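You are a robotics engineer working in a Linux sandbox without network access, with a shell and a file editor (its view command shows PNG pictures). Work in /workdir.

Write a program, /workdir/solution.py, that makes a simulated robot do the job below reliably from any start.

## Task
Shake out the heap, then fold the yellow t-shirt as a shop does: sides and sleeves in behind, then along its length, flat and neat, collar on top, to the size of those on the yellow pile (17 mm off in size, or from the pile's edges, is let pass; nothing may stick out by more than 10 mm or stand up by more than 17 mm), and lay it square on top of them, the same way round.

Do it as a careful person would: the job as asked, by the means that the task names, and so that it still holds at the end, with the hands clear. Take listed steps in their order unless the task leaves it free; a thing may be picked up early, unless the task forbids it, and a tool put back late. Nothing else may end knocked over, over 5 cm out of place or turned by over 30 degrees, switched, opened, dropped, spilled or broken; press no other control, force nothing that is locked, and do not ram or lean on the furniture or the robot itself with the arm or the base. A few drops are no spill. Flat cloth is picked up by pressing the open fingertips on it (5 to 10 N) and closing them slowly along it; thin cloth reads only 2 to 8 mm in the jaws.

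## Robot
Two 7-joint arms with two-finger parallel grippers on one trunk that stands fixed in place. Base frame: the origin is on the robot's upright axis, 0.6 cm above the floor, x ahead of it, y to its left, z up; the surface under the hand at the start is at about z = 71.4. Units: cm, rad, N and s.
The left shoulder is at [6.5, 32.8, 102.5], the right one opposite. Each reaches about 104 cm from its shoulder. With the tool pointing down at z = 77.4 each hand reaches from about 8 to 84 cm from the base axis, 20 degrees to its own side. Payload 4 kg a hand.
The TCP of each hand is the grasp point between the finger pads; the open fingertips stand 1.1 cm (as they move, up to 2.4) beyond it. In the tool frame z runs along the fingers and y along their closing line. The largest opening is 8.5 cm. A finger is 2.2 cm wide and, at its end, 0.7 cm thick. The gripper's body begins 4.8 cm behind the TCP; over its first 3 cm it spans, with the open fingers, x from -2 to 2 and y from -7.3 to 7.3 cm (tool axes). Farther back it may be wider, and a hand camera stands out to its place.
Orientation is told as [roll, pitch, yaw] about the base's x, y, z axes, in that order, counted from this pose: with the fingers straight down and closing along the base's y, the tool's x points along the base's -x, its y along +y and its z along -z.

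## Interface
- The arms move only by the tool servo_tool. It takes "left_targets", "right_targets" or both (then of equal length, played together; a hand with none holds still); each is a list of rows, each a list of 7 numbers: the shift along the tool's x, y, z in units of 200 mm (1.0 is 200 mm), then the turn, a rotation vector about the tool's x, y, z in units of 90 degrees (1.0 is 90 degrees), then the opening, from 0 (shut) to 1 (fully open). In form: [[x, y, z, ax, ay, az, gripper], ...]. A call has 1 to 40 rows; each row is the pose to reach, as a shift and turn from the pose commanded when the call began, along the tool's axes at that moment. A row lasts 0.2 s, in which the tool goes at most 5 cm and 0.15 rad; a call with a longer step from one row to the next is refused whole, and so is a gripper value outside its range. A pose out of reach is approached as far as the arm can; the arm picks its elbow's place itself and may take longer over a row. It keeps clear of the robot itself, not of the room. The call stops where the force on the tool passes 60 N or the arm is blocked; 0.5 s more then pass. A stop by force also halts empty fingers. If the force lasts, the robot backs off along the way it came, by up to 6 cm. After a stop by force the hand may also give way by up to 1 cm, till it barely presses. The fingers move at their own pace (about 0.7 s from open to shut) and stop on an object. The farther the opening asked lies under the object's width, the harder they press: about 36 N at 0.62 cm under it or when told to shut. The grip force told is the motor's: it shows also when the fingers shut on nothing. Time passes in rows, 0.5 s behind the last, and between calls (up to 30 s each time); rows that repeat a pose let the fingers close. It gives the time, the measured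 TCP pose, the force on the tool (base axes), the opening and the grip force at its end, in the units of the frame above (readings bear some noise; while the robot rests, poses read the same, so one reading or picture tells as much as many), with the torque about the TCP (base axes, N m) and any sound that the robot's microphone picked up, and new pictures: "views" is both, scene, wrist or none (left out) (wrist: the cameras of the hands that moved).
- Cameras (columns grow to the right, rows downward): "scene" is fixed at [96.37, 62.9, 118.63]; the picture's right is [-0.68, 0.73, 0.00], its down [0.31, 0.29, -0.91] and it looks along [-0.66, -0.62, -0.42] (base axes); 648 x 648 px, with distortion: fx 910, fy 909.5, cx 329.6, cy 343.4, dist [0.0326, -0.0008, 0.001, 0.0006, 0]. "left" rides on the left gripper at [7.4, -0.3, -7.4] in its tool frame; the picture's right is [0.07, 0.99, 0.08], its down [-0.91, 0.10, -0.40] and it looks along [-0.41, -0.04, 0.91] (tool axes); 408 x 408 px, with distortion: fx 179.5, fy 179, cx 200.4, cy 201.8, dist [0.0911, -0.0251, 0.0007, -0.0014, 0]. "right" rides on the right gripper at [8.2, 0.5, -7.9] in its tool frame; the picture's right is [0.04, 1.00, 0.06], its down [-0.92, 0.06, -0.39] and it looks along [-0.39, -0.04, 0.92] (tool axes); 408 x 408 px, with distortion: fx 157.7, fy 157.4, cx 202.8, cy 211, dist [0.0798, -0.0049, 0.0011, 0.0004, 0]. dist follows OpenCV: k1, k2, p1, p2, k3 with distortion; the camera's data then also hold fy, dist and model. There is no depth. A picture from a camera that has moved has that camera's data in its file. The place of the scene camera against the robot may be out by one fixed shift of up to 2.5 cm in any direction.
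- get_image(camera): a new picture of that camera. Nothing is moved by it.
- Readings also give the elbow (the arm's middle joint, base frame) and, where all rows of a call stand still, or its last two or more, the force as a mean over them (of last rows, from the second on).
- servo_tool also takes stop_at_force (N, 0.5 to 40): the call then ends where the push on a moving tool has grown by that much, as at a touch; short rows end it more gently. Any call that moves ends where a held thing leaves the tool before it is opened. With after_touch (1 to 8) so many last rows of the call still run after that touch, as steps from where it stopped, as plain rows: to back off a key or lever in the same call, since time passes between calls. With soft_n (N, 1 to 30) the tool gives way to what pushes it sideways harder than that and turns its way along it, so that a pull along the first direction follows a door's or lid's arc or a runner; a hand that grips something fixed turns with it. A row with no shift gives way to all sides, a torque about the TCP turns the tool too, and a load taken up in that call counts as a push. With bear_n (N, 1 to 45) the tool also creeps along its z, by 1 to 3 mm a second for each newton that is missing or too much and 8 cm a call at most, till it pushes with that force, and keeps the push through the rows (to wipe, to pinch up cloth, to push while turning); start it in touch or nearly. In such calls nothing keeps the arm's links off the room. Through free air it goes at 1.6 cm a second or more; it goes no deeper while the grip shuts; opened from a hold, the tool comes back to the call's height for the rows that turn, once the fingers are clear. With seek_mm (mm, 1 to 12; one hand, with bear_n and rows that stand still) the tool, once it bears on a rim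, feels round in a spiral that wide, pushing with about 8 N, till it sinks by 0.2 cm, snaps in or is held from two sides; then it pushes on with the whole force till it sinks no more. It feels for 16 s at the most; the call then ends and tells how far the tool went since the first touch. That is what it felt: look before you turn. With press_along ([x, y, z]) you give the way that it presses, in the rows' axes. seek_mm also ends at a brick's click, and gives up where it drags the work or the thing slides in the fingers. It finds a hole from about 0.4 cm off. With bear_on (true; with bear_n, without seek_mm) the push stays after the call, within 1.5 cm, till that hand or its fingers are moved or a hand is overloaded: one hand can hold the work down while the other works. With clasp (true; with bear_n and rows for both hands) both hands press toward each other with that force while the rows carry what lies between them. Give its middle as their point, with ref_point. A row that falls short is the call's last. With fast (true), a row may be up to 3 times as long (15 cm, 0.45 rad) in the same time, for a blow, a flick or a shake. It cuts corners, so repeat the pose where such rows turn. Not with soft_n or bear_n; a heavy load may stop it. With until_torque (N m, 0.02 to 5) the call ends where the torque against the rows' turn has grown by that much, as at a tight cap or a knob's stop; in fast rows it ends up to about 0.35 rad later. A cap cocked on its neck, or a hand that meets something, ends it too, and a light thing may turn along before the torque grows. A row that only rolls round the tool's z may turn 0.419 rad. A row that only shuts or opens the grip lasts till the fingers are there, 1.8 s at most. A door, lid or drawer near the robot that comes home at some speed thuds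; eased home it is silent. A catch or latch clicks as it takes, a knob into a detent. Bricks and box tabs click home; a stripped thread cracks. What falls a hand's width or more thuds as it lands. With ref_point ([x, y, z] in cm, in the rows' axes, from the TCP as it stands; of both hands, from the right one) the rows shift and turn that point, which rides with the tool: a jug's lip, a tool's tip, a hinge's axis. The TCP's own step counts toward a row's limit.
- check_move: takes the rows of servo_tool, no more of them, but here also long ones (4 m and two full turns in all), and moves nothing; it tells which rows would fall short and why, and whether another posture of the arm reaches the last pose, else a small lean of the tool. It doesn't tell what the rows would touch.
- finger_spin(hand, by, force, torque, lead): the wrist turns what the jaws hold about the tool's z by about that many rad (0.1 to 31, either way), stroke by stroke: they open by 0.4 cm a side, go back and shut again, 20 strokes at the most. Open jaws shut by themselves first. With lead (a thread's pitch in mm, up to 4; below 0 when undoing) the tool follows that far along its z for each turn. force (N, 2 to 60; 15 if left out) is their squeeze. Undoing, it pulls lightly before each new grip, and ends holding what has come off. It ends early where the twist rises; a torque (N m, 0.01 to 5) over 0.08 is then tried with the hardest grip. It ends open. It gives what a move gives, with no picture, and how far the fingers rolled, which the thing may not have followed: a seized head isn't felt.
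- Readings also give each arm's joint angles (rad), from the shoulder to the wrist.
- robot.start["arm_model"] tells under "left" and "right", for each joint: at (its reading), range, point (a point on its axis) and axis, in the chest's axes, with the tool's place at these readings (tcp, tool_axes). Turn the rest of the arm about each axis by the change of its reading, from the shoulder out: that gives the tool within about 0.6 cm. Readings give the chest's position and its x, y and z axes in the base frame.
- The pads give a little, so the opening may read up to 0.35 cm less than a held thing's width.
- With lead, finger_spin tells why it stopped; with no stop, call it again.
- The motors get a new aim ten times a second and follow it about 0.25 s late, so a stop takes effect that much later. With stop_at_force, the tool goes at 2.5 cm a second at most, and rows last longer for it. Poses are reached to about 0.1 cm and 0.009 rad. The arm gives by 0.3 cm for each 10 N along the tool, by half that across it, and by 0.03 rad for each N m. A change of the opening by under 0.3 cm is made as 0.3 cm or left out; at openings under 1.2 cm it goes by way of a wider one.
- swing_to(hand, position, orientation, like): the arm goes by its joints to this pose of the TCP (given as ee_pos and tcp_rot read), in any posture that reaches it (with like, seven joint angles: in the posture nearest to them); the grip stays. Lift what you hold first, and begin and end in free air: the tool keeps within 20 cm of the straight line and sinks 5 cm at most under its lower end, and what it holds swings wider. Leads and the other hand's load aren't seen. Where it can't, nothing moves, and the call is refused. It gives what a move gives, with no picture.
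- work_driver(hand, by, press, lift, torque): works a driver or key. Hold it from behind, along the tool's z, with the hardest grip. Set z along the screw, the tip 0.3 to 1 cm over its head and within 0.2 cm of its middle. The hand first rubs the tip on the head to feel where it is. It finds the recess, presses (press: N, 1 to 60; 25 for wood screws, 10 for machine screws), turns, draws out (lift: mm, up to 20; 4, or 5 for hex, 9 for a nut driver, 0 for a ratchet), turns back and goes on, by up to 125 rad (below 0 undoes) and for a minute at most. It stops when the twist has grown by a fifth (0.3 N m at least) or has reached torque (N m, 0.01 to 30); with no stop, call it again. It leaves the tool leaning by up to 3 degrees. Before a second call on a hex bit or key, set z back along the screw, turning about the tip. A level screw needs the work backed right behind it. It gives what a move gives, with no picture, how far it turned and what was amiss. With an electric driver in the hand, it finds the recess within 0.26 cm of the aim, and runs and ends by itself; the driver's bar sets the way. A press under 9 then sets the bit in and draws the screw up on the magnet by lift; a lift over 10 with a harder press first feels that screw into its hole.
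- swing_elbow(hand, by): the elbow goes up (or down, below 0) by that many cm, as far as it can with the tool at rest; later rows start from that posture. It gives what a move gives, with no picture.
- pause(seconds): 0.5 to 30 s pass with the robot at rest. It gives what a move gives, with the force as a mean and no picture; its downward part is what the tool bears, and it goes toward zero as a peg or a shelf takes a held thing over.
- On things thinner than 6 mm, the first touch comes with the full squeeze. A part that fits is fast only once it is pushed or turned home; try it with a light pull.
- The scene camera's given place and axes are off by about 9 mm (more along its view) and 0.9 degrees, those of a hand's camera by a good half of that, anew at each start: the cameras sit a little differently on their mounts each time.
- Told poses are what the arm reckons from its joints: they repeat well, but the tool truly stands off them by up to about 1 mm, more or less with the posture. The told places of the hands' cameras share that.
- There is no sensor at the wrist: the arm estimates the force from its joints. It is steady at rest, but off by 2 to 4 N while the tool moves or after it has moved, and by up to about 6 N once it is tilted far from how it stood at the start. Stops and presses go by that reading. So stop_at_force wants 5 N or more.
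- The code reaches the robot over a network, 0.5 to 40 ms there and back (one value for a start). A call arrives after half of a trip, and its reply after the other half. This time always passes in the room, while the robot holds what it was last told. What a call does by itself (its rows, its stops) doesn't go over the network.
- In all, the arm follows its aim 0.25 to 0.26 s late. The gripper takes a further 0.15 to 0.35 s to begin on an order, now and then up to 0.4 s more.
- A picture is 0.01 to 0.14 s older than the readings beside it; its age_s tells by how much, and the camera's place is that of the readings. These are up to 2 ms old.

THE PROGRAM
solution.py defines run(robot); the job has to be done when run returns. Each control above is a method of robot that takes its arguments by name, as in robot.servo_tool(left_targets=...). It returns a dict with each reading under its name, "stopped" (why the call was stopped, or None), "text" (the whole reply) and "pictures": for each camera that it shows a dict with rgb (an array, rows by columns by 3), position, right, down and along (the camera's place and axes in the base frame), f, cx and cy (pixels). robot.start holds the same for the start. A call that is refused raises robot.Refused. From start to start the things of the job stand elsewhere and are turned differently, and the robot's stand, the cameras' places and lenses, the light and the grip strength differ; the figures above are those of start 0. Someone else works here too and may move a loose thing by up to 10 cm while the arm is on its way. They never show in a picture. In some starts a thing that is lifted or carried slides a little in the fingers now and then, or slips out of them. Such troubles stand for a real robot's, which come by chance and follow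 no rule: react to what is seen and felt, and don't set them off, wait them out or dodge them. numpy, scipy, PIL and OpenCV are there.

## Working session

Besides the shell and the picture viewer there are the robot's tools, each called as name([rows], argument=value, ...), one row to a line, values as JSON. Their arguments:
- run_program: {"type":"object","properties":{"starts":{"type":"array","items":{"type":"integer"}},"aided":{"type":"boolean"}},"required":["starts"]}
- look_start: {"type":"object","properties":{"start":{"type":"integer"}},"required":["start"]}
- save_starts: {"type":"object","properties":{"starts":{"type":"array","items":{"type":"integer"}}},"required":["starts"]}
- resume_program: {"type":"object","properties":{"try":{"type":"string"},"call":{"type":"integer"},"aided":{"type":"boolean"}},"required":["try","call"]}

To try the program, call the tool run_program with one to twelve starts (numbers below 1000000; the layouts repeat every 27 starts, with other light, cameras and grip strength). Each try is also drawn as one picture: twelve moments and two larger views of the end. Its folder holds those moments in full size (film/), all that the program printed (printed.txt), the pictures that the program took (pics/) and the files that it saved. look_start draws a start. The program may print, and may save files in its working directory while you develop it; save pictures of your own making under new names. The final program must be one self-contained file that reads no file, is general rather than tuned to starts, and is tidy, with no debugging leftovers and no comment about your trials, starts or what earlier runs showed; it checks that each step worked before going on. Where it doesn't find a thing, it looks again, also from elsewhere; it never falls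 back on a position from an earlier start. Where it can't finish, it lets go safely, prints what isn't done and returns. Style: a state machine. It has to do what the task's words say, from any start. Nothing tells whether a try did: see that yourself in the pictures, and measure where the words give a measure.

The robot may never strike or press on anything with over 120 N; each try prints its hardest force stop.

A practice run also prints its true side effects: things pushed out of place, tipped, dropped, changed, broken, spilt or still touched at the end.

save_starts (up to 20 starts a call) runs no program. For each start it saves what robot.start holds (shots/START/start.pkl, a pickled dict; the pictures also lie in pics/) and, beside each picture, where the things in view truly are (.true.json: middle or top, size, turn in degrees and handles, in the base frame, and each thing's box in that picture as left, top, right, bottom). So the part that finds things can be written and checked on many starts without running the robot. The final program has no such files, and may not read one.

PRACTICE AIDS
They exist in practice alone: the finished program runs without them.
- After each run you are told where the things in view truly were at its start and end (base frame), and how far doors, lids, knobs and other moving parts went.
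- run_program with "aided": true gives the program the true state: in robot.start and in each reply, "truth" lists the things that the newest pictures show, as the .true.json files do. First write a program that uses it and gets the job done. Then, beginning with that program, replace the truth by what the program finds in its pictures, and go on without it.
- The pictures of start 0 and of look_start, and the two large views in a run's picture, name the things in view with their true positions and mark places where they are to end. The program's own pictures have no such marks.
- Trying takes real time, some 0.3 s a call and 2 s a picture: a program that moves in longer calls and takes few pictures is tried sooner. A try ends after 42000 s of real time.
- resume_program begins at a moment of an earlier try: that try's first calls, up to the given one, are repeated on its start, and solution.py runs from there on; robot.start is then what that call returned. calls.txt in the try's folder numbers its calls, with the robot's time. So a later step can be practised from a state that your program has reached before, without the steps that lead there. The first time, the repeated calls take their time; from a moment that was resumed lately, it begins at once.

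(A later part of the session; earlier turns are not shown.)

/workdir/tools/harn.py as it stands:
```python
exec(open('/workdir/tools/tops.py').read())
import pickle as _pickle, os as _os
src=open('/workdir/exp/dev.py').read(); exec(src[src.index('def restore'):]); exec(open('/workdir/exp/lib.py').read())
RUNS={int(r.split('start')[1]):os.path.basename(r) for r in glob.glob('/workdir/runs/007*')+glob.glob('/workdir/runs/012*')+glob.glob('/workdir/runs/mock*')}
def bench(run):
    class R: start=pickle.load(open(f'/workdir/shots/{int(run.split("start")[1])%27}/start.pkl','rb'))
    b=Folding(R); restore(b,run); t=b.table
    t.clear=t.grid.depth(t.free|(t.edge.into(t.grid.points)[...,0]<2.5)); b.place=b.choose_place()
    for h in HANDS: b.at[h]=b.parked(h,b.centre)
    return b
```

```bash
cd /workdir && cat src/b_vision.py exp/dev.py exp/lib.py exp/f2.py
```

```text
# ---------------------------------------------------------------- seeing

INNER_SLOPE = 0.6        # of a hand camera's last ray, against the tool's axis, that passes the fingers
RED = 0.55               # log(red / green) over the table's that parts the print's red from the cloth


class Eye:
    """What has been learnt about one hand's camera."""

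    def __init__(self):
        self.mount = np.zeros(6)            # shift and turn from the told place, in its own axes
        self.table_tint = np.zeros(2)       # log(red / green), log(green / blue)
        self.cloth_tint = 0.85              # log(green / blue) of the cloth over the table's
        self.outer_slope = 0.4              # of its last ray on the side away from the fingers


class View:
    """A picture of a hand's camera, with the camera's place."""

    def __init__(self, picture, eye, tool_axes):
        self.rgb = np.asarray(picture["rgb"])
        self.eye = eye
        self.tool_axes = tool_axes
        self.told = (np.array(picture["position"], float),
                     np.array([picture["right"], picture["down"], picture["along"]], float).T)
        self.matrix = np.array([[picture["f"], 0, picture["cx"]],
                                [0, picture.get("fy", picture["f"]), picture["cy"]], [0, 0, 1]], float)
        self.dist = np.array(picture.get("dist", np.zeros(5)), float)
        self.logs = np.log(cv2.GaussianBlur(self.rgb.astype(np.float32), (0, 0), 0.7) + 4)
        self.remount(eye.mount)

    def remount(self, mount):
        position, axes = self.told
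        self.position = position + axes @ mount[:3]
        self.axes = axes @ cv2.Rodrigues(mount[3:])[0]

    def pixels(self, points):
        """Where points of the base frame show; far outside the picture if they don't."""
        local = (points - self.position.astype(points.dtype)) @ self.axes.astype(points.dtype)
        depth = np.maximum(local[..., 2], 0.1)
        x, y = local[..., 0] / depth, local[..., 1] / depth
        k1, k2, p1, p2, k3 = self.dist.tolist()
        r2 = np.minimum(x * x + y * y, 4.0)
        gain = 1 + r2 * (k1 + r2 * (k2 + r2 * k3))
        (fx, _, cx), (_, fy, cy) = self.matrix[:2].tolist()
        u = fx * (x * gain + 2 * p1 * x * y + p2 * (r2 + 2 * x * x)) + cx
        v = fy * (y * gain + 2 * p2 * x * y + p1 * (r2 + 2 * y * y)) + cy
        return np.stack([np.where(r2 < 3.0, u, -1000), v], -1)

    def clear(self):
        """The part of the picture that the hand itself doesn't hide."""
        ray = self.tool_axes @ [-INNER_SLOPE, 0, 1]
        mask = np.zeros(self.rgb.shape[:2], np.float32)
        mask[2:int(self.pixels(self.position + ray)[1]), 2:-2] = 1
        return mask

    def outer_slope(self):
        slopes = np.arange(0.1, 0.8, 0.01)
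        rows = self.pixels(self.position + np.c_[slopes, 0 * slopes, 0 * slopes + 1] @ self.tool_axes.T)[:, 1]
        return slopes[np.argmin(np.abs(rows - 12))]

    def tints(self):
        """How much redder and how much yellower than the table each pixel is."""
        red, green, blue = np.moveaxis(self.logs, -1, 0)
        redder, yellower = self.eye.table_tint.tolist()
        return red - green - redder, green - blue - yellower

    def yellowness(self):
        """About 1 on the cloth and 0 on the table."""
        redder, yellower = self.tints()
        share = (1 - np.exp(-yellower)) / float(1 - np.exp(-self.eye.cloth_tint))
        hue = (redder < np.minimum(0.7 * yellower, RED)) & (redder > -0.12)
        return np.where(hue, share, np.minimum(share, 0)).astype(np.float32)

    def redness(self):
        return (self.tints()[0] > RED).astype(np.float32)

    def bareness(self):
        """1 where the picture is smooth and has the table's colour."""
        redder, yellower = (cv2.GaussianBlur(t, (0, 0), 1.5) for t in self.tints())
        rough = ndimage.gaussian_gradient_magnitude(self.logs[..., 2], 1.2)
        return ((np.abs(redder) < 0.07) & (np.abs(yellower) < 0.15) & (rough < 0.035)).astype(np.float32)


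class Grid:
    """A map of a level rectangle seen from above; its rows run against the way `up`."""

    def __init__(self, centre, size, cell, up=0.0):
        self.cell = cell
        self.shape = (int(size[0] / cell), int(size[1] / cell))
        self.steps = -cell * np.array([across(heading(up)), heading(up)])
        self.corner = np.asarray(centre[:2]) - np.array(self.shape[::-1]) / 2 @ self.steps
        rows, cols = np.indices(self.shape)
        self.points = self.to_xy(np.stack([cols, rows], -1)).astype(np.float32)

    def to_xy(self, cells):
        return self.corner + np.asarray(cells, float) @ self.steps

    def to_cells(self, xy):
        return (np.asarray(xy) - self.corner) @ self.steps.T / self.cell ** 2

    def draw(self, view, z, *images):
        """Images of the view, laid on the level z."""
        uv = view.pixels(np.dstack([self.points, np.full(self.shape, z, np.float32)])).astype(np.float32)
        return [cv2.remap(image, uv, None, cv2.INTER_LINEAR) for image in images]

    def read(self, image, xy):
        cells = self.to_cells(xy)
        return ndimage.map_coordinates(image, [np.atleast_1d(cells[..., 1]), np.atleast_1d(cells[..., 0])],
                                       order=1, mode="nearest")

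    def fill(self, polygon):
        corners = np.round(16 * self.to_cells(polygon)).astype(np.int32)
        return cv2.fillPoly(np.zeros(self.shape, np.uint8), [corners], 1, shift=4) > 0

    def depth(self, mask):
        """How far inside the mask each cell lies; below 0 outside."""
        inside = cv2.distanceTransform(mask.astype(np.uint8), cv2.DIST_L2, 5)
        outside = cv2.distanceTransform((~mask).astype(np.uint8), cv2.DIST_L2, 5)
        return self.cell * np.clip(np.where(mask, inside - 0.5, 0.5 - outside), -1e4, 1e4)

    def grown(self, mask, by):
        return self.depth(mask) > -by

    def area(self, mask):
        return np.count_nonzero(mask) * self.cell ** 2

    def patches(self, mask, least):
        """The connected parts of the mask with at least that area, largest first."""
        _, labels, stats, _ = cv2.connectedComponentsWithStats(mask.astype(np.uint8), connectivity=4)
        areas = stats[1:, cv2.CC_STAT_AREA] * self.cell ** 2
        return [labels == k + 1 for k in np.argsort(-areas) if areas[k] >= least]

    def middle(self, mask):
        return self.points[mask].mean(0, dtype=float)

    def outline(self, mask):
        contours = cv2.findContours(mask.astype(np.uint8), cv2.RETR_EXTERNAL, cv2.CHAIN_APPROX_NONE)[0]
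        return self.to_xy(max(contours, key=len)[:, 0])

    def hull(self, mask):
        return self.to_xy(cv2.convexHull(cv2.findNonZero(mask.astype(np.uint8)))[:, 0])


class Frame:
    """A place and a bearing on the table; its coordinates are (ahead, to the left)."""

    def __init__(self, origin, angle):
        self.origin, self.angle = np.array(origin[:2], float), float(angle)
        self.ahead = heading(angle)
        self.left = across(self.ahead)

    def out(self, local):
        return self.origin + np.asarray(local, float) @ np.array([self.ahead, self.left])

    def into(self, xy):
        return (np.asarray(xy, float) - self.origin) @ np.array([self.ahead, self.left]).T

    @staticmethod
    def matching(local, xy):
        """The frame that brings the local points nearest to the seen ones."""
        a, b = local - local.mean(0), xy - xy.mean(0)
        angle = np.arctan2((a[:, 0] * b[:, 1] - a[:, 1] * b[:, 0]).sum(), (a * b).sum())
        return Frame(xy.mean(0) - Frame((0, 0), angle).out(local.mean(0)), angle)


# The print's white spots (small hub, window, large hub) from a folded shirt's middle, collar ahead.
PRINT_SPOTS = np.array([[-6.1, -3.6], [-0.5, 2.35], [-5.0, 3.0]])


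def find_prints(view, centre, span, z):
    """The white spots of each whole print that lies flat on the level z."""
    grid = Grid(centre, (span, span), max(0.15, span / 600))
    yellow, red, blue = grid.draw(view, z, view.yellowness(), view.redness(), view.rgb[..., 2].astype(np.float32))
    found = []
    for cloth in grid.patches(yellow > 0.5, 150):
        inner = grid.fill(grid.outline(cloth)) & ~cloth
        if grid.area(inner) < 25 or grid.area(inner & (red > 0.5)) < 3:
            continue
        white = inner & (blue > 0.4 * np.median(blue[cloth]) + 0.6 * np.percentile(blue[inner], 95))
        spots = np.array([grid.middle(s) for s in grid.patches(white, 0.3)[:3]])
        if len(spots) < 3:
            continue
        spots = spots[np.argsort(np.linalg.norm(np.roll(spots, 1, 0) - np.roll(spots, 2, 0), axis=1))]
        if np.abs(Frame.matching(PRINT_SPOTS, spots).out(PRINT_SPOTS) - spots).max() < 0.8:
            found.append(spots)
    return found


def learn_colours(view, pile, z):
    """Takes the tints of table and cloth for the view's camera from the pile and its surroundings."""
    grid = Grid(pile.origin, (44, 44), 0.4)
    logs, clear = grid.draw(view, z, view.logs, view.clear())
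    depth = grid.depth(grid.fill(pile.out(rectangle(21, 18))))
    tints = -np.diff(logs, axis=2)
    ring, top = (clear > 0.99) & (depth < -4) & (depth > -8), (clear > 0.99) & (depth > 1) & (depth < 3)
    if grid.area(ring) > 100 and grid.area(top) > 30:
        view.eye.table_tint = np.median(tints[ring], 0)
        view.eye.cloth_tint = float(np.median(tints[top][:, 1]) - view.eye.table_tint[1])


Sighting = namedtuple("Sighting", "view spots pixels")


def calibrate(sightings, z, felt_z=None):
    """Fits the cameras' mounts and the spots' place to the sightings; gives the spots and their height."""
    eyes = list(dict.fromkeys(s.view.eye for s in sightings))
    spread = np.tile([0.4, 0.4, 0.8, 0.008, 0.008, 0.008], len(eyes))

    def misfit(x):
        points = np.c_[x[:6].reshape(3, 2), [x[6]] * 3]
        errors = [x[7:] / spread, [(x[6] - z) / 2 if felt_z is None else (x[6] - felt_z) / 0.1]]
        for view, _, pixels in sightings:
            view.remount(x[7:].reshape(-1, 6)[eyes.index(view.eye)])
            errors.append((view.pixels(points) - pixels).ravel() / 0.3)
        return np.concatenate(errors)

    guess = np.r_[np.median([s.spots for s in sightings], 0).ravel(), z, 0 * spread]
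    fit = optimize.least_squares(misfit, guess, loss="soft_l1", max_nfev=80)
    if np.abs(fit.fun).max() > 8:
        return None
    for eye, mount in zip(eyes, fit.x[7:].reshape(-1, 6)):
        eye.mount = mount
    return fit.x[:6].reshape(3, 2), float(fit.x[6])


class Table:
    """The table's top round the shirt: where it is bare, and its near edge."""

    def __init__(self, views, heap, z):
        self.grid = grid = Grid(heap, (130, 130), 0.5)
        near = np.linalg.norm(grid.points - heap, axis=2)
        bare, cloth = np.zeros(grid.shape, bool), np.zeros(grid.shape, bool)
        for view in views:
            smooth, yellow = grid.draw(view, z, view.bareness() * view.clear(), view.yellowness())
            for patch in grid.patches(grid.grown(smooth > 0.5, -0.7), 500):
                if near[patch].min() < 20:
                    bare |= grid.grown(patch, 1.2)
            for patch in grid.patches(yellow > 0.6, 80):
                if near[patch].min() < 5:
                    cloth |= grid.fill(grid.hull(patch))
        if grid.area(bare) < 1000:
            raise Trouble("the table round the shirt wasn't seen")
        hull = grid.hull(bare)
        self.top = grid.depth(grid.fill(hull))
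        free = (bare | grid.grown(cloth, 3.5)) & (self.top > 0)
        self.free = ~np.any(grid.patches(~free, 8), 0)
        self.room = grid.depth(self.free)
        self.edge = self.near_edge(grid.outline(self.top > 0), grid.depth(bare), heap)
        self.clear = grid.depth(self.free | (self.edge.into(grid.points)[..., 0] < 2.5))

    def off_things(self, xy):
        """How far these places lie from the other things."""
        return self.grid.read(self.clear, xy)

    def near_edge(self, rim, bare_depth, heap):
        """A frame on the edge that faces the robot, pointing across the table."""
        rim = rim[self.grid.read(bare_depth, rim) > -0.8]
        best = (0, None)
        for angle in angle_of(heap) + np.radians(np.arange(-60, 60, 1.0)):
            offsets = rim @ heading(angle)
            on = offsets < offsets.min() + 1.5
            best = max(best, (on.sum(), on), key=lambda b: b[0])
        points = rim[best[1]]
        ahead = np.linalg.svd(points - points.mean(0), full_matrices=False)[2][1]
        ahead *= np.sign(ahead @ (heap - points.mean(0)))
        return Frame(heap - ((heap - points.mean(0)) @ ahead) * ahead, angle_of(ahead))


def find_heap(views, pile, z):
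    """The middle of the largest yellow patch that lies on bare table and isn't the pile, or None."""
    grid = Grid((60, 0), (110, 190), 0.5)
    best = (0, None)
    for view in views:
        yellow, bare = grid.draw(view, z + 3, view.yellowness() * view.clear(), view.bareness())
        yellow[grid.fill(pile.out(rectangle(27, 23)))] = 0
        for patch in grid.patches(yellow > 0.7, 80):
            ring = grid.grown(patch, 6) & ~grid.grown(patch, 3)
            if bare[ring].mean() > 0.35:
                best = max(best, (grid.area(patch), grid.middle(patch)), key=lambda b: b[0])
    return best[1]


def find_cloth(view, centre, z, hidden):
    """The largest yellow silhouette on the level z, without the box whose corners are given; or None."""
    grid = Grid(centre, (84, 84), 0.2)
    yellow, red, green = grid.draw(view, z, view.yellowness(), view.redness(), view.logs[..., 1])
    if hidden is not None:
        rays = hidden - view.position
        shadow = view.position[:2] + rays[:, :2] * (z - view.position[2]) / rays[:, 2:]
        yellow[grid.fill(cv2.convexHull(shadow.astype(np.float32))[:, 0])] = 0
    patches = grid.patches(yellow > 0.55, 30)
    if not patches:
        return None
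    mask = grid.fill(grid.outline(patches[0]))
    inked = np.zeros_like(mask)
    for hole in grid.patches(grid.grown(grid.grown(mask, 6), -6) & ~patches[0], 0.5):
        if grid.area(hole & (red > 0.5)) > max(0.3, 0.08 * grid.area(hole)):
            inked |= hole
    return Blot(grid, mask | inked, inked, inked & (red < 0.1) & (green < np.median(green[mask]) - 0.5))


def relief(views, grid, levels):
    """For each cell, the level at which the grain of the cloth matches best between the views."""
    def blurred(image, by):
        return cv2.GaussianBlur(image, (0, 0), by)

    def likeness(a, b):
        ab, aa, bb = (blurred(image, 1 / grid.cell) for image in (a * b, a * a, b * b))
        return ab / np.sqrt(aa * bb + 1e-6)

    grains = []
    for view in views:
        shade = np.log(view.rgb[..., :2].mean(2, dtype=np.float32) + 4)
        grain = blurred(shade, 0.6) - blurred(shade, 2.5)
        grains.append(grain / np.sqrt(blurred(grain * grain, 3) + 1e-5))
    matches = []
    for z in levels:
        drawn = [grid.draw(view, z, grain)[0] for view, grain in zip(views, grains)]
        matches.append(sum(likeness(*pair) for pair in combinations(drawn, 2)))
    return levels[np.argmax(matches, 0)]

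import time as _time, pickle as _pickle
np.set_printoptions(precision=2, suppress=True, linewidth=160)
import builtins as _b, traceback as _tb
_LOG=None
def print(*a,**k):
    global _LOG
    if _LOG is None: _LOG=open('log.txt','w')
    k['file']=_LOG; k['flush']=True; _b.print(*a,**k)
class Spy:
    """development wrapper: logs calls and keeps pictures"""
    def __init__(s, robot):
        s._r=robot; s.start=robot.start; s.Refused=robot.Refused; s.n=0; s.t0=_time.time(); s.last=robot.start; s.truth=None
        if 'left_ee_pos' not in s.start:
            o=s.pause(seconds=.5); s.start={**s.start,**o}
        s._truth(s.start)
    def _truth(s,o):
        for t in o.get('truth') or []:
            if t['name']=='yellow t-shirt': s.truth=t; return t
    def __getattr__(s,name):
        f=getattr(s._r,name)
        def call(**kw):
            try: o=f(**kw)
            except s.Refused as e:
                print(f'   #{s.n}+ {name} REFUSED {e}',flush=True); raise
            s.n+=1
            extra={k:v for k,v in kw.items() if not k.endswith('targets') and k not in('like','orientation','position')}
            n=[k[0]+str(len(v)) for k,v in kw.items() if k.endswith('targets')]
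            line=f"   #{s.n} {name} {' '.join(n)} {extra or ''} t={o.get('time','')} real={_time.time()-s.t0:.0f}"
            if 'left_ee_pos' in o:
                s.last=o
                for h in HANDS:
                    if h+'_targets' in kw or kw.get('hand')==h or name=='pause':
                        line+=f" | {h[0]} {o[h+'_ee_pos']} F{o[h+'_contact_force']} o={o[h+'_opening']}"
            odd=[l for l in o['text'].split('\n') if not l.startswith(('time','left_','right_','chest','taken')) and 'joints allow' not in l]
            print(line,*[l[:230] for l in odd],flush=True)
            if o.get('pictures'):
                t=s._truth(o)
                if t: print('      truth',t['own_corners'],'neck',t['neck'],'open',t['lies_open'],'top',t['top_z'],{k:v for k,v in t.items() if k not in('name','centre','corners','top_z','own_corners','lies_open','neck','box')} or '')
                _pickle.dump({'pictures':o['pictures'],'truth':o.get('truth'),'state':{k:v for k,v in s.last.items() if k not in('pictures','truth')}},open(f'c{s.n:03d}.pkl','wb'))
            return o
        return call
def run(robot):
    try: main(robot)
    except Exception as e:
        print(_tb.format_exc()); _b.print('EXC',repr(e)[:150])
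        if type(robot).__name__=='Mock': raise

import os as _os
def start_number():
    d=_os.getcwd(); return int(d.rsplit('start',1)[1]) if 'start' in d else int(_os.environ['START'])
def restore(b,run):
    S=_pickle.load(open(f'/workdir/runs/{run}/survey.pkl','rb'))
    for h in HANDS: vars(b.eye[h]).update(S['eye'][h])
    b.z,b.pile_z,b.centre=S['z'],S['pile_z'],S['centre']; b.pile=Frame(S['pile']['origin'],S['pile']['angle'])
    t=b.table=object.__new__(Table); t.grid=Grid(S['heap'],(130,130),.5); t.top,t.room=S['top'],S['room']; t.free=t.room>0; t.edge=Frame(S['edge']['origin'],S['edge']['angle'])

V=dict(seconds=500,troubles=12,in2=3.2,short=1.3,land2=1.9,toe4=.3,wide4=1,aside4=5.0,bite4=3.0,thick4=.5,more4=.9,land4=1.8,up4=((3, 7, 0.2), (10, 16, 0.4), (17, 25, 0.5)),down4=((-15, 23, 0.5), (-15, 19.0, 0.5), (-3, 13, 0.65), (4, 6, 0.85)),tol=0,stop=0,pat=1)
def pat(b,grid,H):
    k=np.unravel_index(np.argmax(cv2.GaussianBlur(H,(0,0),4)),H.shape); xy=grid.points[k].astype(float); h=b.nearer_hand(xy)
    p=set_down(pose(xy,0,b.pile.angle,gap=3.0),H[k]); b.travel({h:p}); b.go({h:changed(p,2)},{h:p,'step':1})
    b.play({h:[p]*8},bear_n=6); b.go({h:changed(p,5)},step=2); print('PAT',b.pile.into(xy)); b.overlook(h,b.pile.origin,44)
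def is_mock(b): return type(b.robot._r).__name__=='Mock'
def snap(b):
    if not is_mock(b): b.robot.get_image(camera='scene')
def profile(B,F,xs):
    o=F.into(B.outline); return [(x,round(float(o[abs(o[:,0]-x)<1,1].min()),1),round(float(o[abs(o[:,0]-x)<1,1].max()),1)) for x in xs if (abs(o[:,0]-x)<1).any()]
def save_survey(b,heap):
    E=b.table.edge
    print('centre',b.centre,E.into(b.centre),'z',b.z,'pile',b.pile.origin,np.degrees(b.pile.angle),b.pile_z,'place',E.into(b.place.origin),np.degrees(wrap(b.place.angle-np.pi-E.angle)))
    _pickle.dump(dict(z=b.z,pile_z=b.pile_z,pile=vars(b.pile),centre=b.centre,eye={h:vars(e) for h,e in b.eye.items()},edge=vars(E),heap=heap,top=b.table.top,room=b.table.room),open('survey.pkl','wb'))
def mark(b,state):
    print('STATE',state.__name__,b.robot.n)
    if state.__name__=='fold_first_side' and V['stop']: V['troubles']=0
    _pickle.dump(dict(state=state.__name__,shirt=b.shirt and (b.shirt.origin,b.shirt.angle),laid=b.laid and (b.laid.origin,b.laid.angle),corners=b.corners,shaken=b.shaken,face_up=b.face_up),open(f's{b.robot.n:03d}.pkl','wb'))
    if is_mock(b): b.robot._r.state(b,state.__name__)
def resumed(robot,run,call,sv=None):
    b=Folding(Spy(robot)); restore(b,sv or run); t=b.table
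    t.clear=t.grid.depth(t.free|(t.edge.into(t.grid.points)[...,0]<2.5)); b.place=b.choose_place()
    _os.system(f'cp /workdir/runs/{sv or run}/survey.pkl .')
    S=_pickle.load(open(f'/workdir/runs/{run}/s{call:03d}.pkl','rb')) if call else dict(state='sort_out',shirt=None,laid=[],sides=[],shaken=True)
    b.shirt=S['shirt'] and Frame(*S['shirt']); b.laid,b.shaken=Frame(*S['laid']) if 'corners' in S and S['laid'] else None,S['shaken']; b.corners=S.get('corners'); S['state']=S['state'].replace('fold_side','fold_first_side').replace('smooth_sleeves','fold_first_side').replace('draw_from_edge','stack'); b.face_up=S.get('face_up',True)
    if S['state'] not in('sort_out','stack','check','draw_from_edge'): b.look(None if S['state'] not in('fold_second_side','fold_length') else b.shirt.out((21,0)),height=.9 if S['state']=='fold_length' else .4)
    return b,getattr(b,S['state'])
def main(robot):
    print(" ",V); b=Folding(Spy(robot)); b.work(b.survey); print('DONE',b.done)
```

```bash
cd /workdir && cat tools/ed.py tools/mock.py tools/st.sh tools/both.py tools/big.py tools/pinches.py; ls tools runs
```

```text
def sub(f,a,b):
    s=open(f).read(); assert s.count(a)==1,(f,a,s.count(a)); open(f,'w').write(s.replace(a,b))
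def between(f,a,b,new):
    s=open(f).read(); i=s.index(a); j=s.index(b,i) if b else len(s); open(f,'w').write(s[:i]+new+s[j:])
A,B,C,M,N,S=['/workdir/src/'+n+'.py' for n in 'a_motion b_vision c_shirt m_bench n_hands s_states'.split()]
"""Kinematic stand-in for the robot with a flat drawn scene; only for finding slips in the code."""
import pickle,json,sys,os,runpy,numpy as np,cv2,time
from scipy.spatial.transform import Rotation as Rot
def hd(a): return np.array([np.cos(a),np.sin(a)])
def tf(o,a,P): return np.array(o[:2])+np.array(P,float)@np.array([hd(a),hd(a+np.pi/2)])
def rect(l,w): return np.array([[1,1],[1,-1],[-1,-1],[-1,1]])*[l/2,w/2]
HALF=[(0,0),(0,15.85),(25.8,15.85),(25,20.2),(32.6,24.5),(40,13.4),(43.5,5.2),(42.4,0)]
TEE=np.array(HALF+[(x,-y) for x,y in HALF[-2:0:-1]])-[21.5,0]
class Mock:
    class Refused(Exception): pass
    def __init__(s,start,S):
        s.S=S; s.start=d=pickle.load(open(f'/workdir/shots/{start}/start.pkl','rb'))
        L=json.load(open('/workdir/tools/layouts.json'))[str(start%27)]; s.L=L; s.z=L['z']
        s.p={h:np.array(d[h+'_ee_pos']) for h in('left','right')}; s.R={h:Rot.from_euler('xyz',d[h+'_tcp_rot']).as_matrix()*[-1,1,-1] for h in s.p}; s.g={h:1. for h in s.p}
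        s.t=0; s.arm={h:S['Arm'](d['arm_model'][h],np.array(d['chest position'])) for h in s.p}
        s.cloth=[tf(L['heap'],0,[hd(a)*(9+2*np.sin(3*a)) for a in np.arange(0,6.2,.3)])]; s.corners=s.cloth[0][:4]; s.face=None; s.on_release=None; s.rays={}; s.warn=[]
    def flat(s,o,a,face=False):
        s.cloth=[tf(o,a,TEE)]; s.corners=s.cloth[0][[1,-1,-4,4]]; s.face=(tf(o,a,[9,0]),a) if face else None
    def reply(s,**k):
        o=dict(stopped=None,text='',time=round(s.t,1),pictures={})
        d=s.p['left']-s.p['right']; T=max(0,np.linalg.norm(d)-40)*2*(s.g['left']+s.g['right']<.02)
        for h in s.p:
            o[h+'_ee_pos']=s.p[h].round(2).tolist(); o[h+'_tcp_rot']=Rot.from_matrix(s.R[h]*[-1,1,-1]).as_euler('xyz').round(3).tolist()
            o[h+'_contact_force']=((1 if h=='right' else -1)*T*d/np.linalg.norm(d)).round(1).tolist(); o[h+'_opening']=round(max(.3,s.g[h]*8.5),2); o[h+'_grasp_force']=0; o[h+'_joint angles']=[.4]*7
        return o
    def aspose(s,h):
        m=object.__new__(s.S['Motion']); m.reading=s.reply(); m.arm=s.arm; return m,m.measured(h)
    def servo_tool(s,**k):
        R={h:np.array(k[h+'_targets']) for h in s.p if h+'_targets' in k}; n={len(r) for r in R.values()}; assert len(n)==1 and 1<=min(n)<=40
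        json.dumps(k); f=3 if k.get('fast') else 1; p0=dict(s.p); R0=dict(s.R)
        for i in range(min(n)):
            for h,r in R.items():
                p=p0[h]+R0[h]@r[i,:3]*20; Q=R0[h]@Rot.from_rotvec(r[i,3:6]*np.pi/2).as_matrix()
                if np.linalg.norm(p-s.p[h])>5*f or Rot.from_matrix(Q.T@s.R[h]).magnitude()>.15*f or not 0<=r[i,6]<=1: s.p=p0; s.R=R0; s.warn.append('REFUSED step'); raise s.Refused('step too long')
                if s.g[h]<.01 and r[i,6]>.1 and s.on_release: s.on_release(s,h)
                s.p[h],s.R[h],s.g[h]=p,Q,r[i,6]
            P={h:s.aspose(h)[1] for h in s.p}; m=s.aspose('left')[0]; m.at=P
            for h in R:
                q=s.arm[h].joints(P[h]); W=np.linalg.norm(s.p[h]-31*s.R[h][:,2]-s.arm[h].shoulder)
                if (q is None and not 25<W<73.3) or (q is not None and (np.abs(q)>s.arm[h].limits+.02).any()): s.warn.append(f'reach {h} t={s.t:.1f} {P[h].round(2)} {W:.1f} {q}')
                if P[h][2]<s.z-1: s.warn.append(f'low {h} {P[h]}')
            if m.clearance(P)<0: s.warn.append(f'clash t={s.t:.1f} {m.clearance(P):.1f}')
            s.t+=.2
        if 'bear_n' in k:
            for h in R:
                P=s.aspose(h)[1]; dz=s.S['fingertips'](P)[:,2].min()-s.z
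                if dz<3: s.p[h]=s.p[h]-s.R[h][:,2]*dz/s.R[h][2,2]
        s.t+=.5; return s.reply()
    def swing_to(s,hand,position,orientation,like=None):
        s.p[hand]=np.array(position); s.R[hand]=Rot.from_euler('xyz',orientation).as_matrix()*[-1,1,-1]; s.t+=5; return s.reply()
    def pause(s,seconds): s.t+=seconds; return s.reply()
    def get_image(s,camera):
        h=camera; p=dict(s.start['pictures'][h]); R0=Rot.from_euler('xyz',s.start[h+'_tcp_rot']).as_matrix()*[-1,1,-1]; M=s.R[h]@R0.T
        p['position']=s.p[h]+M@(p['position']-s.start[h+'_ee_pos'])
        for a in('right','down','along'): p[a]=M@p[a]
        K=np.array([[p['f'],0,p['cx']],[0,p['fy'],p['cy']],[0,0,1]])
        if h not in s.rays: s.rays[h]=cv2.undistortPoints(np.indices((408,408))[::-1].reshape(2,-1).T[:,None].astype('f8').copy(),K,p['dist']).reshape(408,408,2)
        r=s.rays[h][...,:1]*p['right']+s.rays[h][...,1:]*p['down']+p['along']; L=s.L
        im=np.zeros((408,408,3),'f4')+(150,110,90)
        def layer(z,shapes):
            T=np.zeros((1100,1600,4),'u1')
            for P,c in shapes: cv2.fillPoly(T,[np.round(((np.array(P)+[0,110])*7)[:,::-1]*8).astype('i4')],(*c,255),shift=3)
            X=p['position']+r*((z-p['position'][2])/np.minimum(r[...,2:],-1e-3))
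            o=cv2.remap(cv2.blur(T,(3,3)),((X[...,1]+110)*7).astype('f4'),(X[...,0]*7).astype('f4'),cv2.INTER_LINEAR).astype('f4')
            im[:]=im*(1-o[...,3:]/255)+o[...,:3]*(1+.05*np.sin(X[...,:1]*3.1+2*np.sin(X[...,1:2]*.9))*np.sin(X[...,1:2]*2.7+2*np.sin(X[...,:1]*.7))*(z>s.z+2))
        C=lambda c,r:[np.array(c)+r*hd(a) for a in np.arange(0,6.28,.2)]
        def prt(o,a): return [(tf(o,a,P),c) for P,c in((rect(3.5,4.3)+(-.5,2.35),(190,50,40)),(rect(2.8,6.5)+(-3.7,-2),(190,50,40)),(C((-5,3),2.8),(50,45,40)),(C((-6.1,-3.6),1.9),(50,45,40)),(C((-5,3),1.3),(200,200,195)),(C((-6.1,-3.6),.75),(200,200,195)),(rect(2.1,2.7)+(-.5,2.35),(190,200,210)))]
        Y=(175,140,55); E=L['edge']
        layer(s.z,[(tf(E,E[2],rect(70,124)+(35,0)),(125,125,125)),(tf(L['tray'],E[2],rect(28.4,27.4)),(110,70,55)),(tf(L['tray'],E[2],rect(16,26)+(36,-24)),(220,190,180))])
        layer(s.z+.5,[(P,Y) for P in s.cloth]+(prt(*s.face) if s.face else []))
        pl=L['pile']; layer(s.z+3.7,[(tf(pl,pl[2],rect(21.4,18)),Y)]+prt(pl,pl[2]))
        p['rgb']=np.clip(im+np.random.randn(408,408,3),0,255).astype('u1')
        c3=np.c_[s.corners,[s.z]*4].round(1).tolist()
        return dict(stopped=None,text='taken',pictures={h:p},truth=[dict(name='yellow t-shirt',own_corners=c3,neck=c3[0],lies_open=0,top_z=0,centre=c3[0])])
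    def state(s,b,name):
        last=getattr(s,'last',None); s.last=name; s.trace=getattr(s,'trace',[])+[name]; a=s.L['edge'][2]
        tips={h:(s.p[h]+2.4*s.R[h][:,2])[:2] for h in s.p}; mid=(tips['left']+tips['right'])/2
        if last=='spread':
            T=TEE.copy(); T[:,0]=np.minimum(T[:,0],10); s.cloth=[tf(mid-9*hd(a),a,T)]; s.face=None; s.lifts=0
        if last=='lift_by_hem' and name in('sort_out','change_corners'):
            s.lifts+=1; s.pose=(b.shirt.out((21.5,0)),b.shirt.angle); s.flat(*s.pose,face=s.lifts==1); s.T=TEE.copy()
        def later(T):
            s.T=T
            def rel(s,h): s.cloth=[tf(*s.pose,s.T)]
            s.on_release=rel
        s.on_release=None
        if name.endswith('_side'):
            T=s.T.copy(); k=1 if 'first' in name else -1; T[T[:,1]==13.4*k,0]=20.1; T[:,1]=k*np.minimum(k*T[:,1],9.1); later(T)
            if k>0:
                p0=s.pose
                def rel(s,h): s.pose=(p0[0]+0*hd(p0[1]+np.pi/2),p0[1]); s.cloth=[tf(*s.pose,s.T)]
                s.on_release=rel
        if name=='fold_length':
            T=s.T.copy(); T[:,0]=np.maximum(T[:,0],-.2); later(T)
        if name=='check': s.cloth=[]
def one(st):
    d=f'/tmp/mock/{st}'; os.system(f'rm -rf {d}'); os.makedirs(d); os.chdir(d); os.environ['START']=str(st)
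    S=runpy.run_path('/workdir/solution.py'); m=Mock(st,S); t0=time.time()
    try: S['run'](m)
    except Exception as e:
        import traceback; m.warn.insert(0,traceback.format_exc()[-330:])
    L=open('log.txt').read().split('\n')
    return ' '.join([str(st),'t=%.0f cpu=%.0f'%(m.t,time.time()-t0),m.trace[-1],str(len(m.trace))]+[l[5:12] if l[0]=='P' else l[5:13] if l[:5]=='SIDE ' else l for l in L if l.startswith(('PLAN','SIDE sl')) or (': ' in l and l[0]!=' ')])[:250]+''.join('\n    '+w[:700] for w in m.warn[::max(1,len(m.warn)//2)][:3])
if __name__=='__main__':
    import multiprocessing as mp
    with mp.Pool(min(os.cpu_count(),8)) as P:
        for r in P.imap(one,list(map(int,sys.argv[1:]))): print(r,flush=True)
#!/bin/bash
cd /workdir; python3 tools/story.py $1 | sed -E 's/\[\([^]]*\]//g; s/END -?[0-9]+ [0-9]+//g; s/lift_by_//g; s/fold_//g; s/ink //g; s/ 0.0\/0.0//g; s/>spread [0-9]+ WIDTH/W/g; s/PICK (T|F)[a-z]+ \[[^]]*\] \[[^]]*\]/P\1/g; s/rolled ([-0-9.]+) off \[[^]]*\] [-0-9.]+/r\1/g; s/ +/ /g' | grep .
exec(open('/workdir/tools/tops.py').read())
def tiles(run,lo,hi,scene=True,size=(56,64),cell=.2,kmin=.6):
    S=survey(run); ims={}
    for v in views(run,S,lo):
        if v.n>hi: break
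        onpile=np.linalg.norm(v.position[:2]-S['P'].origin)<14 or v.position[2]-S['z']<40 and np.linalg.norm((v.position+v.tool_axes[:,2]*(S['pile_z']-v.position[2])/v.tool_axes[2,2])[:2]-S['P'].origin)<6
        G,im=top(v,S,size=np.array(size)/(1.7 if onpile else 1),cell=cell/(1.7 if onpile else 1),centre=S['P'].origin if onpile else S['centre']+0*S['E'].ahead,dz=4.5 if onpile else .5); marks(G,im,v); ims[v.n]=label(im,f'{run[9:]}#{v.n} {v.truth and v.truth["lies_open"]} {v.truth and round(v.truth["top_z"]-S["z"],1)}')
    for d in load(run) if scene else []:
        if 'scene' in d['pictures'] and lo<=d['n']<=hi:
            v=View(d['pictures']['scene'],Eye(),None); st=d['state']; P=[np.array(st[h+'_ee_pos']) for h in HANDS if st[h+'_ee_pos'][2]<S['z']+16 or st[h+'_opening']<1.5]
            t=next((t for t in d['truth'] or [] if t['name']=='yellow t-shirt'),None)
            P=np.array(P+(t['corners'] if t else [np.r_[S['centre'],S['z']]])); uv=np.clip(v.pixels(P),0,648); c=(uv.min(0)+uv.max(0))/2; W,H=int(size[1]/cell),int(size[0]/cell)
            k=min(max((np.ptp(uv[:,0])+70)/W,(np.ptp(uv[:,1])+70)/H,kmin),648/W); c=np.clip(c,[k*W/2,k*H/2],[648-k*W/2,648-k*H/2])
            im=cv2.warpAffine(v.rgb,np.array([[k,0,c[0]-k*W/2],[0,k,c[1]-k*H/2]]),(W,H),flags=cv2.WARP_INVERSE_MAP|cv2.INTER_LINEAR)
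            ims[d['n']]=label(np.clip(im*min(1.7,125/im.mean()),0,255).astype('u1'),d['n'])
    return [ims[k] for k in sorted(ims)]
if __name__=='__main__':
    T=[]
    for a in sys.argv[2:]:
        st,r=a.split(':'); T+=tiles(f'{sys.argv[1]}_start{st}',*map(int,r.rstrip('w').split('-')),not r.endswith('w'))
    sheet(T,min(len(T),5))
exec(open('/workdir/tools/both.py').read().split("if __name__")[0])
# big.py RUN n n n ... ; RUN like 014_start2 ; may be repeated
T=[]; size=(36,40)
for a in sys.argv[1:]:
    if 'start' in a: run=a; S=survey(run); continue
    n=int(a); d=pickle.load(open(f'/workdir/runs/{run}/c{n:03d}.pkl','rb'))
    if 'scene' in d['pictures']: T+=tiles(run,n,n,True,size,.1,.4)
    else:
        v=next(views(run,S,n)); c=v.truth['centre']; k=1.35 if v.truth['lies_open']>.42 else .85
        G,im=top(v,S,np.array(size)*k+.01,.1*k,c,c[2]-S['z']+.5); marks(G,im,v); T.append(label(im,f'{run}#{n} top {v.truth["top_z"]-S["z"]:.1f} mean {c[2]-S["z"]:.1f}'))
sheet(T,min(4,len(T)))
exec(open('/workdir/tools/tops.py').read())
import re
want=sys.argv[2:] 
for f in sorted(glob.glob(f'/workdir/runs/{sys.argv[1]}*/log.txt'),key=lambda f:int(f.split('start')[1].split('/')[0])):
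    run=f.split('/')[-2]; S=survey(run); C={}; st=None
    for l in open(f):
        if l.startswith('STATE'): st=l.split()[1]
        m=re.match(r'   #(\d+) ',l)
        if m: C[int(m[1])]=(st,'bear_n' in l,{h:(np.array(eval(p)),np.array(eval(F)),float(o)) for h,p,F,o in re.findall(r'\| (\w) (\[.*?\]) F(\[.*?\]) o=([-\d.]+)',l)})
    for n,(st,bear,R) in C.items():
        p=f'/workdir/runs/{run}/c{n+2:03d}.pkl'
        if bear and os.path.exists(p) and (not want or st in want):
            s=pickle.load(open(p,'rb'))['state']; out=[]
            for h in R:
                H='left' if h=='l' else 'right'; ax=Rotation.from_euler('xyz',s[H+'_tcp_rot']).as_matrix()*[-1,1,-1]; g=R[h][2]
                db=5.69-np.sqrt(5.715**2-(g/2-.55)**2); T=R[h][0]+np.c_[rectangle(2.2,g+1.4),[TIP-db]*4]@ax.T; zz=T[:,2]-S['z']
                try: out.append('%s lean %.2f dF %4.1f z %5.2f %5.2f o %.2f>%s'%(h,np.arccos(-ax[2,2]),-(R[h][1]-C[n-1][2][h][1])@ax[:,2],*sorted([min(zz[0],zz[3]),min(zz[1],zz[2])]),C[n+1][2][h][2],next(('%.2f'%C[k][2][h][2] for k in range(n+3,n+5) if k in C and h in C[k][2]),'-')))
                except KeyError: pass
            print('%2s %3d %-12s'%(run.split('start')[1],n,st),' | '.join(out))
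runs:
003_start0
004_start0
004_start22
004_start9
005_start0
005_start11
005_start12
005_start18
005_start2
005_start20
005_start21
005_start23
005_start3
005_start4
005_start5
005_start8
006_start0
006_start12
006_start22
006_start3
006_start5
006_start8
007_start0
007_start12
007_start3
007_start5
007_start8
007_start9
008_start8
009_start9
010_start8
011_start8
012_start1
012_start11
012_start14
012_start15
012_start16
012_start18
012_start2
012_start20
012_start21
012_start23
012_start26
012_start4
013_start0
013_start1
013_start12
013_start14
013_start2
013_start20
013_start21
013_start26
013_start3
013_start4
013_start8
013_start9
014_start2
015_start2
016_start2
017_start2
018_start0
018_start1
018_start10
018_start13
018_start14
018_start17
018_start20
018_start21
018_start3
018_start5
018_start6
018_start7
019_start11
019_start15
019_start16
019_start18
019_start19
019_start22
019_start23
019_start24
019_start25
019_start31
019_start35
019_start36
020_start36
021_start36
022_start36
023_start54
023_start55
023_start56
023_start57
023_start59
023_start60
023_start61
023_start64
023_start66
023_start67
023_start74
023_start75
mock_start10
mock_start13
mock_start17
mock_start19
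mock_start22
mock_start24
mock_start25
mock_start6
mock_start7

tools:
big.py
both.py
common.py
contacts.py
creases.py
diagset.py
ed.py
harn.py
joints.py
kin0.py
layouts.json
lg.sh
lint.py
maps.py
mock.py
mont.py
moved.py
pinches.py
place.py
res.sh
seq.py
st.sh
stereo.py
story.py
summ.py
t_ba.py
t_cls.py
t_cls2.py
t_col.py
t_map.py
tipsheet.py
top.py
tops.py
unf.py
wr.py
```

```bash
cd /workdir && cat tools/contacts.py; cat /tmp/pl.py; python3 tools/pinches.py 023 fold_length; python3 tools/pinches.py 019 fold_length;  python3 tools/pinches.py 018 fold_length; python3 tools/contacts.py 023
```

```text
exec(open('/workdir/tools/tops.py').read())
import re
T=[]
for f in sorted(sum((glob.glob(f'/workdir/runs/{r}*/log.txt') for r in sys.argv[1:]),[])):
    run=f.split('/')[-2]; S=survey(run); C={}; st=None; first={}
    for l in open(f):
        if l.startswith('STATE'): st=l.split()[1]; n0=int(l.split()[2])
        m=re.match(r'   #(\d+) ',l)
        if m: C[int(m[1])]=(st,n0,'bear_n' in l,{h:(np.array(eval(p)),np.array(eval(F)),float(o)) for h,p,F,o in re.findall(r'\| (\w) (\[.*?\]) F(\[.*?\]) o=([-\d.]+)',l)})
    VV=list(views(run,S))
    for n,(st,n0,bear,R) in C.items():
        if bear and st=='fold_length' and len(R)==2:
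            v=[v for v in VV if v.n<=n][-1]; s=pickle.load(open(f'/workdir/runs/{run}/c{n+2:03d}.pkl','rb'))['state']
            F=Frame(*pickle.load(open(f'/workdir/runs/{run}/s{n0:03d}.pkl','rb'))['shirt'])
            G,im=top(v,S,(17,25),1/16,F.out((4,0)),.8,F.angle+np.pi); txt=run[1:3]+'_'+run[9:]
            for H in HANDS:
                h=H[0]; ax=Rotation.from_euler('xyz',s[H+'_tcp_rot']).as_matrix()*[-1,1,-1]
                for (p,_,g),col in((R[h],(255,0,0)),(C[n+1][3][h],(0,0,255))):
                    db=5.69-np.sqrt(5.715**2-(g/2-.55)**2)
                    for sg in(1,-1):
                        P=p+np.array([[1.1,sg*g/2,TIP-db],[-1.1,sg*g/2,TIP-db]])@ax.T; P=P[np.argsort(P[:,2])]; a,c=[tuple(np.round(G.to_cells(q[:2])).astype(int)) for q in P]
                        cv2.line(im,a,c,col,1); cv2.circle(im,a,3,col,-1)
                txt+=' %s %.2f o%.2f'%(h,np.arccos(-ax[2,2]),C[n+1][3][h][2])
            marks(G,im,v); T.append(label(im,txt))
sheet(T,4)
exec(open('/workdir/tools/harn.py').read())
R={}
for r in sorted(glob.glob('/workdir/runs/0*/survey.pkl')): R[int(r.split('start')[1].split('/')[0])%27]=r.split('/')[-2]
for k in range(27):
    if k not in R: R[k]=RUNS[k]
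pickle.dump(R,open('/tmp/R.pkl','wb'))
def feats(b,place):
    edge=b.table.edge; rim=b.off_things(place.out(RIM))
    d=lambda x,y: max(np.linalg.norm(place.out((x,y*SIDE[h]))-b.arm[h].shoulder[:2]) for h in HANDS)
    return np.array([wrap(place.angle+np.pi-edge.angle),edge.into(place.origin)[0],d(2,-6),d(31,22),rim[RIM[:,0]>20].min(),rim[RIM[:,0]<20].min(),edge.into(place.out([[41.6,9],[41.6,-9]]))[:,0].min(),edge.into(place.out([SLEEVE,SLEEVE*MIRROR]))[:,0].min()])
def cost(f):
    turn,v,reach,cuff,r1,r2,ledge,cv=f
    return 2*max(0,3-r1)+2*max(0,3.5-r2)+.03*max(0,reach-80)**2+.1*max(0,cuff-92)**2+.3*max(0,-ledge)**2+.3*ledge+2*max(0,4-cv)**2+8*turn**2
for k in range(27):
    b=bench(R[k]); edge=b.table.edge; m=edge.into(b.centre)[1]
    P=[Frame(edge.out((v,m+u)),edge.angle+np.pi+t) for v,u,t in product(np.arange(36,45,1),np.arange(-16,16.1,1),np.arange(-.35,.36,.05))]
    F=[feats(b,p) for p in P]; print(k,feats(b,b.place).round(1),min(F,key=cost).round(2))
54 177 fold_length  l lean 0.50 dF  5.4 z -0.04  0.39 o 0.44>0.40 | r lean 0.60 dF  4.8 z -0.02  0.41 o 0.20>0.20
55 153 fold_length  l lean 0.35 dF  6.1 z -0.12  0.31 o 0.23>- | r lean 0.70 dF  4.2 z -0.00  0.44 o 0.16>1.96
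55 159 fold_length  r lean 0.70 dF  5.7 z -0.01  0.50 o 0.23>0.20
55 298 fold_length  l lean 0.40 dF  7.6 z -0.08  0.37 o 0.36>0.36 | r lean 0.60 dF  5.4 z  0.02  0.45 o 0.20>0.20
56 271 fold_length  l lean 0.13 dF  8.0 z -0.06  0.42 o 0.47>0.47 | r lean 0.90 dF  6.2 z -0.08  0.34 o 0.19>0.15
57 223 fold_length  l lean 0.46 dF  5.3 z -0.05  0.45 o 0.48>0.44 | r lean 0.70 dF  2.9 z  0.01  0.43 o 0.40>0.40
59 154 fold_length  l lean 1.05 dF  2.3 z  0.14  0.54 o 0.32>0.32 | r lean 0.21 dF  7.4 z -0.09  0.37 o 0.35>0.35
60 152 fold_length  l lean 0.26 dF  9.2 z -0.06  0.41 o 0.51>0.51 | r lean 0.80 dF  6.5 z -0.08  0.32 o 0.48>0.33
64 154 fold_length  l lean 0.26 dF  9.2 z -0.03  0.45 o 0.36>- | r lean 0.75 dF  4.1 z -0.01  0.41 o 0.00>2.00
64 160 fold_length  r lean 0.75 dF  4.1 z  0.09  0.53 o 0.16>1.96
64 166 fold_length  r lean 0.75 dF  8.3 z -0.12  0.41 o 0.00>2.00
64 298 fold_length  l lean 0.26 dF  7.2 z -0.06  0.40 o 0.43>0.43 | r lean 0.80 dF  5.6 z -0.05  0.36 o 0.32>0.32
67 172 fold_length  l lean 0.30 dF  5.8 z -0.05  0.41 o 0.47>0.47 | r lean 0.84 dF  3.6 z  0.03  0.48 o 0.28>0.28
74 174 fold_length  l lean 0.07 dF  6.0 z -0.03  0.40 o 0.48>0.48 | r lean 0.85 dF  5.0 z  0.04  0.48 o 0.48>0.32
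75 180 fold_length  l lean 0.25 dF  8.1 z -0.05  0.42 o 0.52>0.52 | r lean 1.05 dF  3.1 z  0.02  0.40 o 0.44>0.36
15 199 fold_length  l lean 0.07 dF  4.6 z -0.02  0.44 o 0.54>0.48 | r lean 0.90 dF  3.5 z  0.04  0.44 o 0.37>0.20
15 426 fold_length  l lean 0.08 dF  7.7 z -0.06  0.34 o 0.44>0.44 | r lean 0.91 dF  3.2 z  0.09  0.48 o 0.24>0.24
16 259 fold_length  l lean 0.46 dF  7.4 z -0.03  0.37 o 0.44>0.40 | r lean 0.61 dF  6.2 z -0.13  0.30 o 0.28>0.24
22 286 fold_length  l lean 0.17 dF  7.2 z -0.01  0.44 o 0.57>0.57 | r lean 0.66 dF  2.3 z -0.02  0.36 o 0.27>0.27
24 373 fold_length  l lean 0.52 dF  7.3 z -0.02  0.38 o 0.43>0.40 | r lean 0.61 dF  5.0 z -0.02  0.42 o 0.65>0.60
25 191 fold_length  l lean 0.50 dF  5.2 z  0.05  0.53 o 0.16>1.96 | r lean 0.56 dF  6.4 z -0.02  0.45 o 0.32>-
25 197 fold_length  l lean 0.51 dF  4.7 z  0.04  0.50 o 0.23>0.23
31 278 fold_length  l lean 0.26 dF  5.6 z  0.06  0.47 o 0.63>0.59 | r lean 0.77 dF  4.0 z -0.03  0.39 o 0.35>0.21
35 290 fold_length  l lean 0.27 dF  4.8 z  0.02  0.45 o 0.36>0.36 | r lean 0.81 dF  5.8 z  0.04  0.43 o 0.32>0.32
36 173 fold_length  l lean 0.31 dF  6.3 z  0.03  0.48 o 0.51>0.51 | r lean 0.47 dF  8.9 z -0.07  0.35 o 0.37>0.37
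 6 152 fold_length  l lean 0.51 dF  5.0 z -0.02  0.45 o 0.43>0.43 | r lean 0.61 dF  4.5 z -0.06  0.37 o 0.31>0.31
10 176 fold_length  l lean 0.27 dF  6.7 z -0.01  0.37 o 0.48>0.43 | r lean 0.91 dF  5.1 z  0.11  0.51 o 0.32>0.29
14 197 fold_length  l lean 0.26 dF  4.1 z  0.29  0.68 o 0.32>0.32
```

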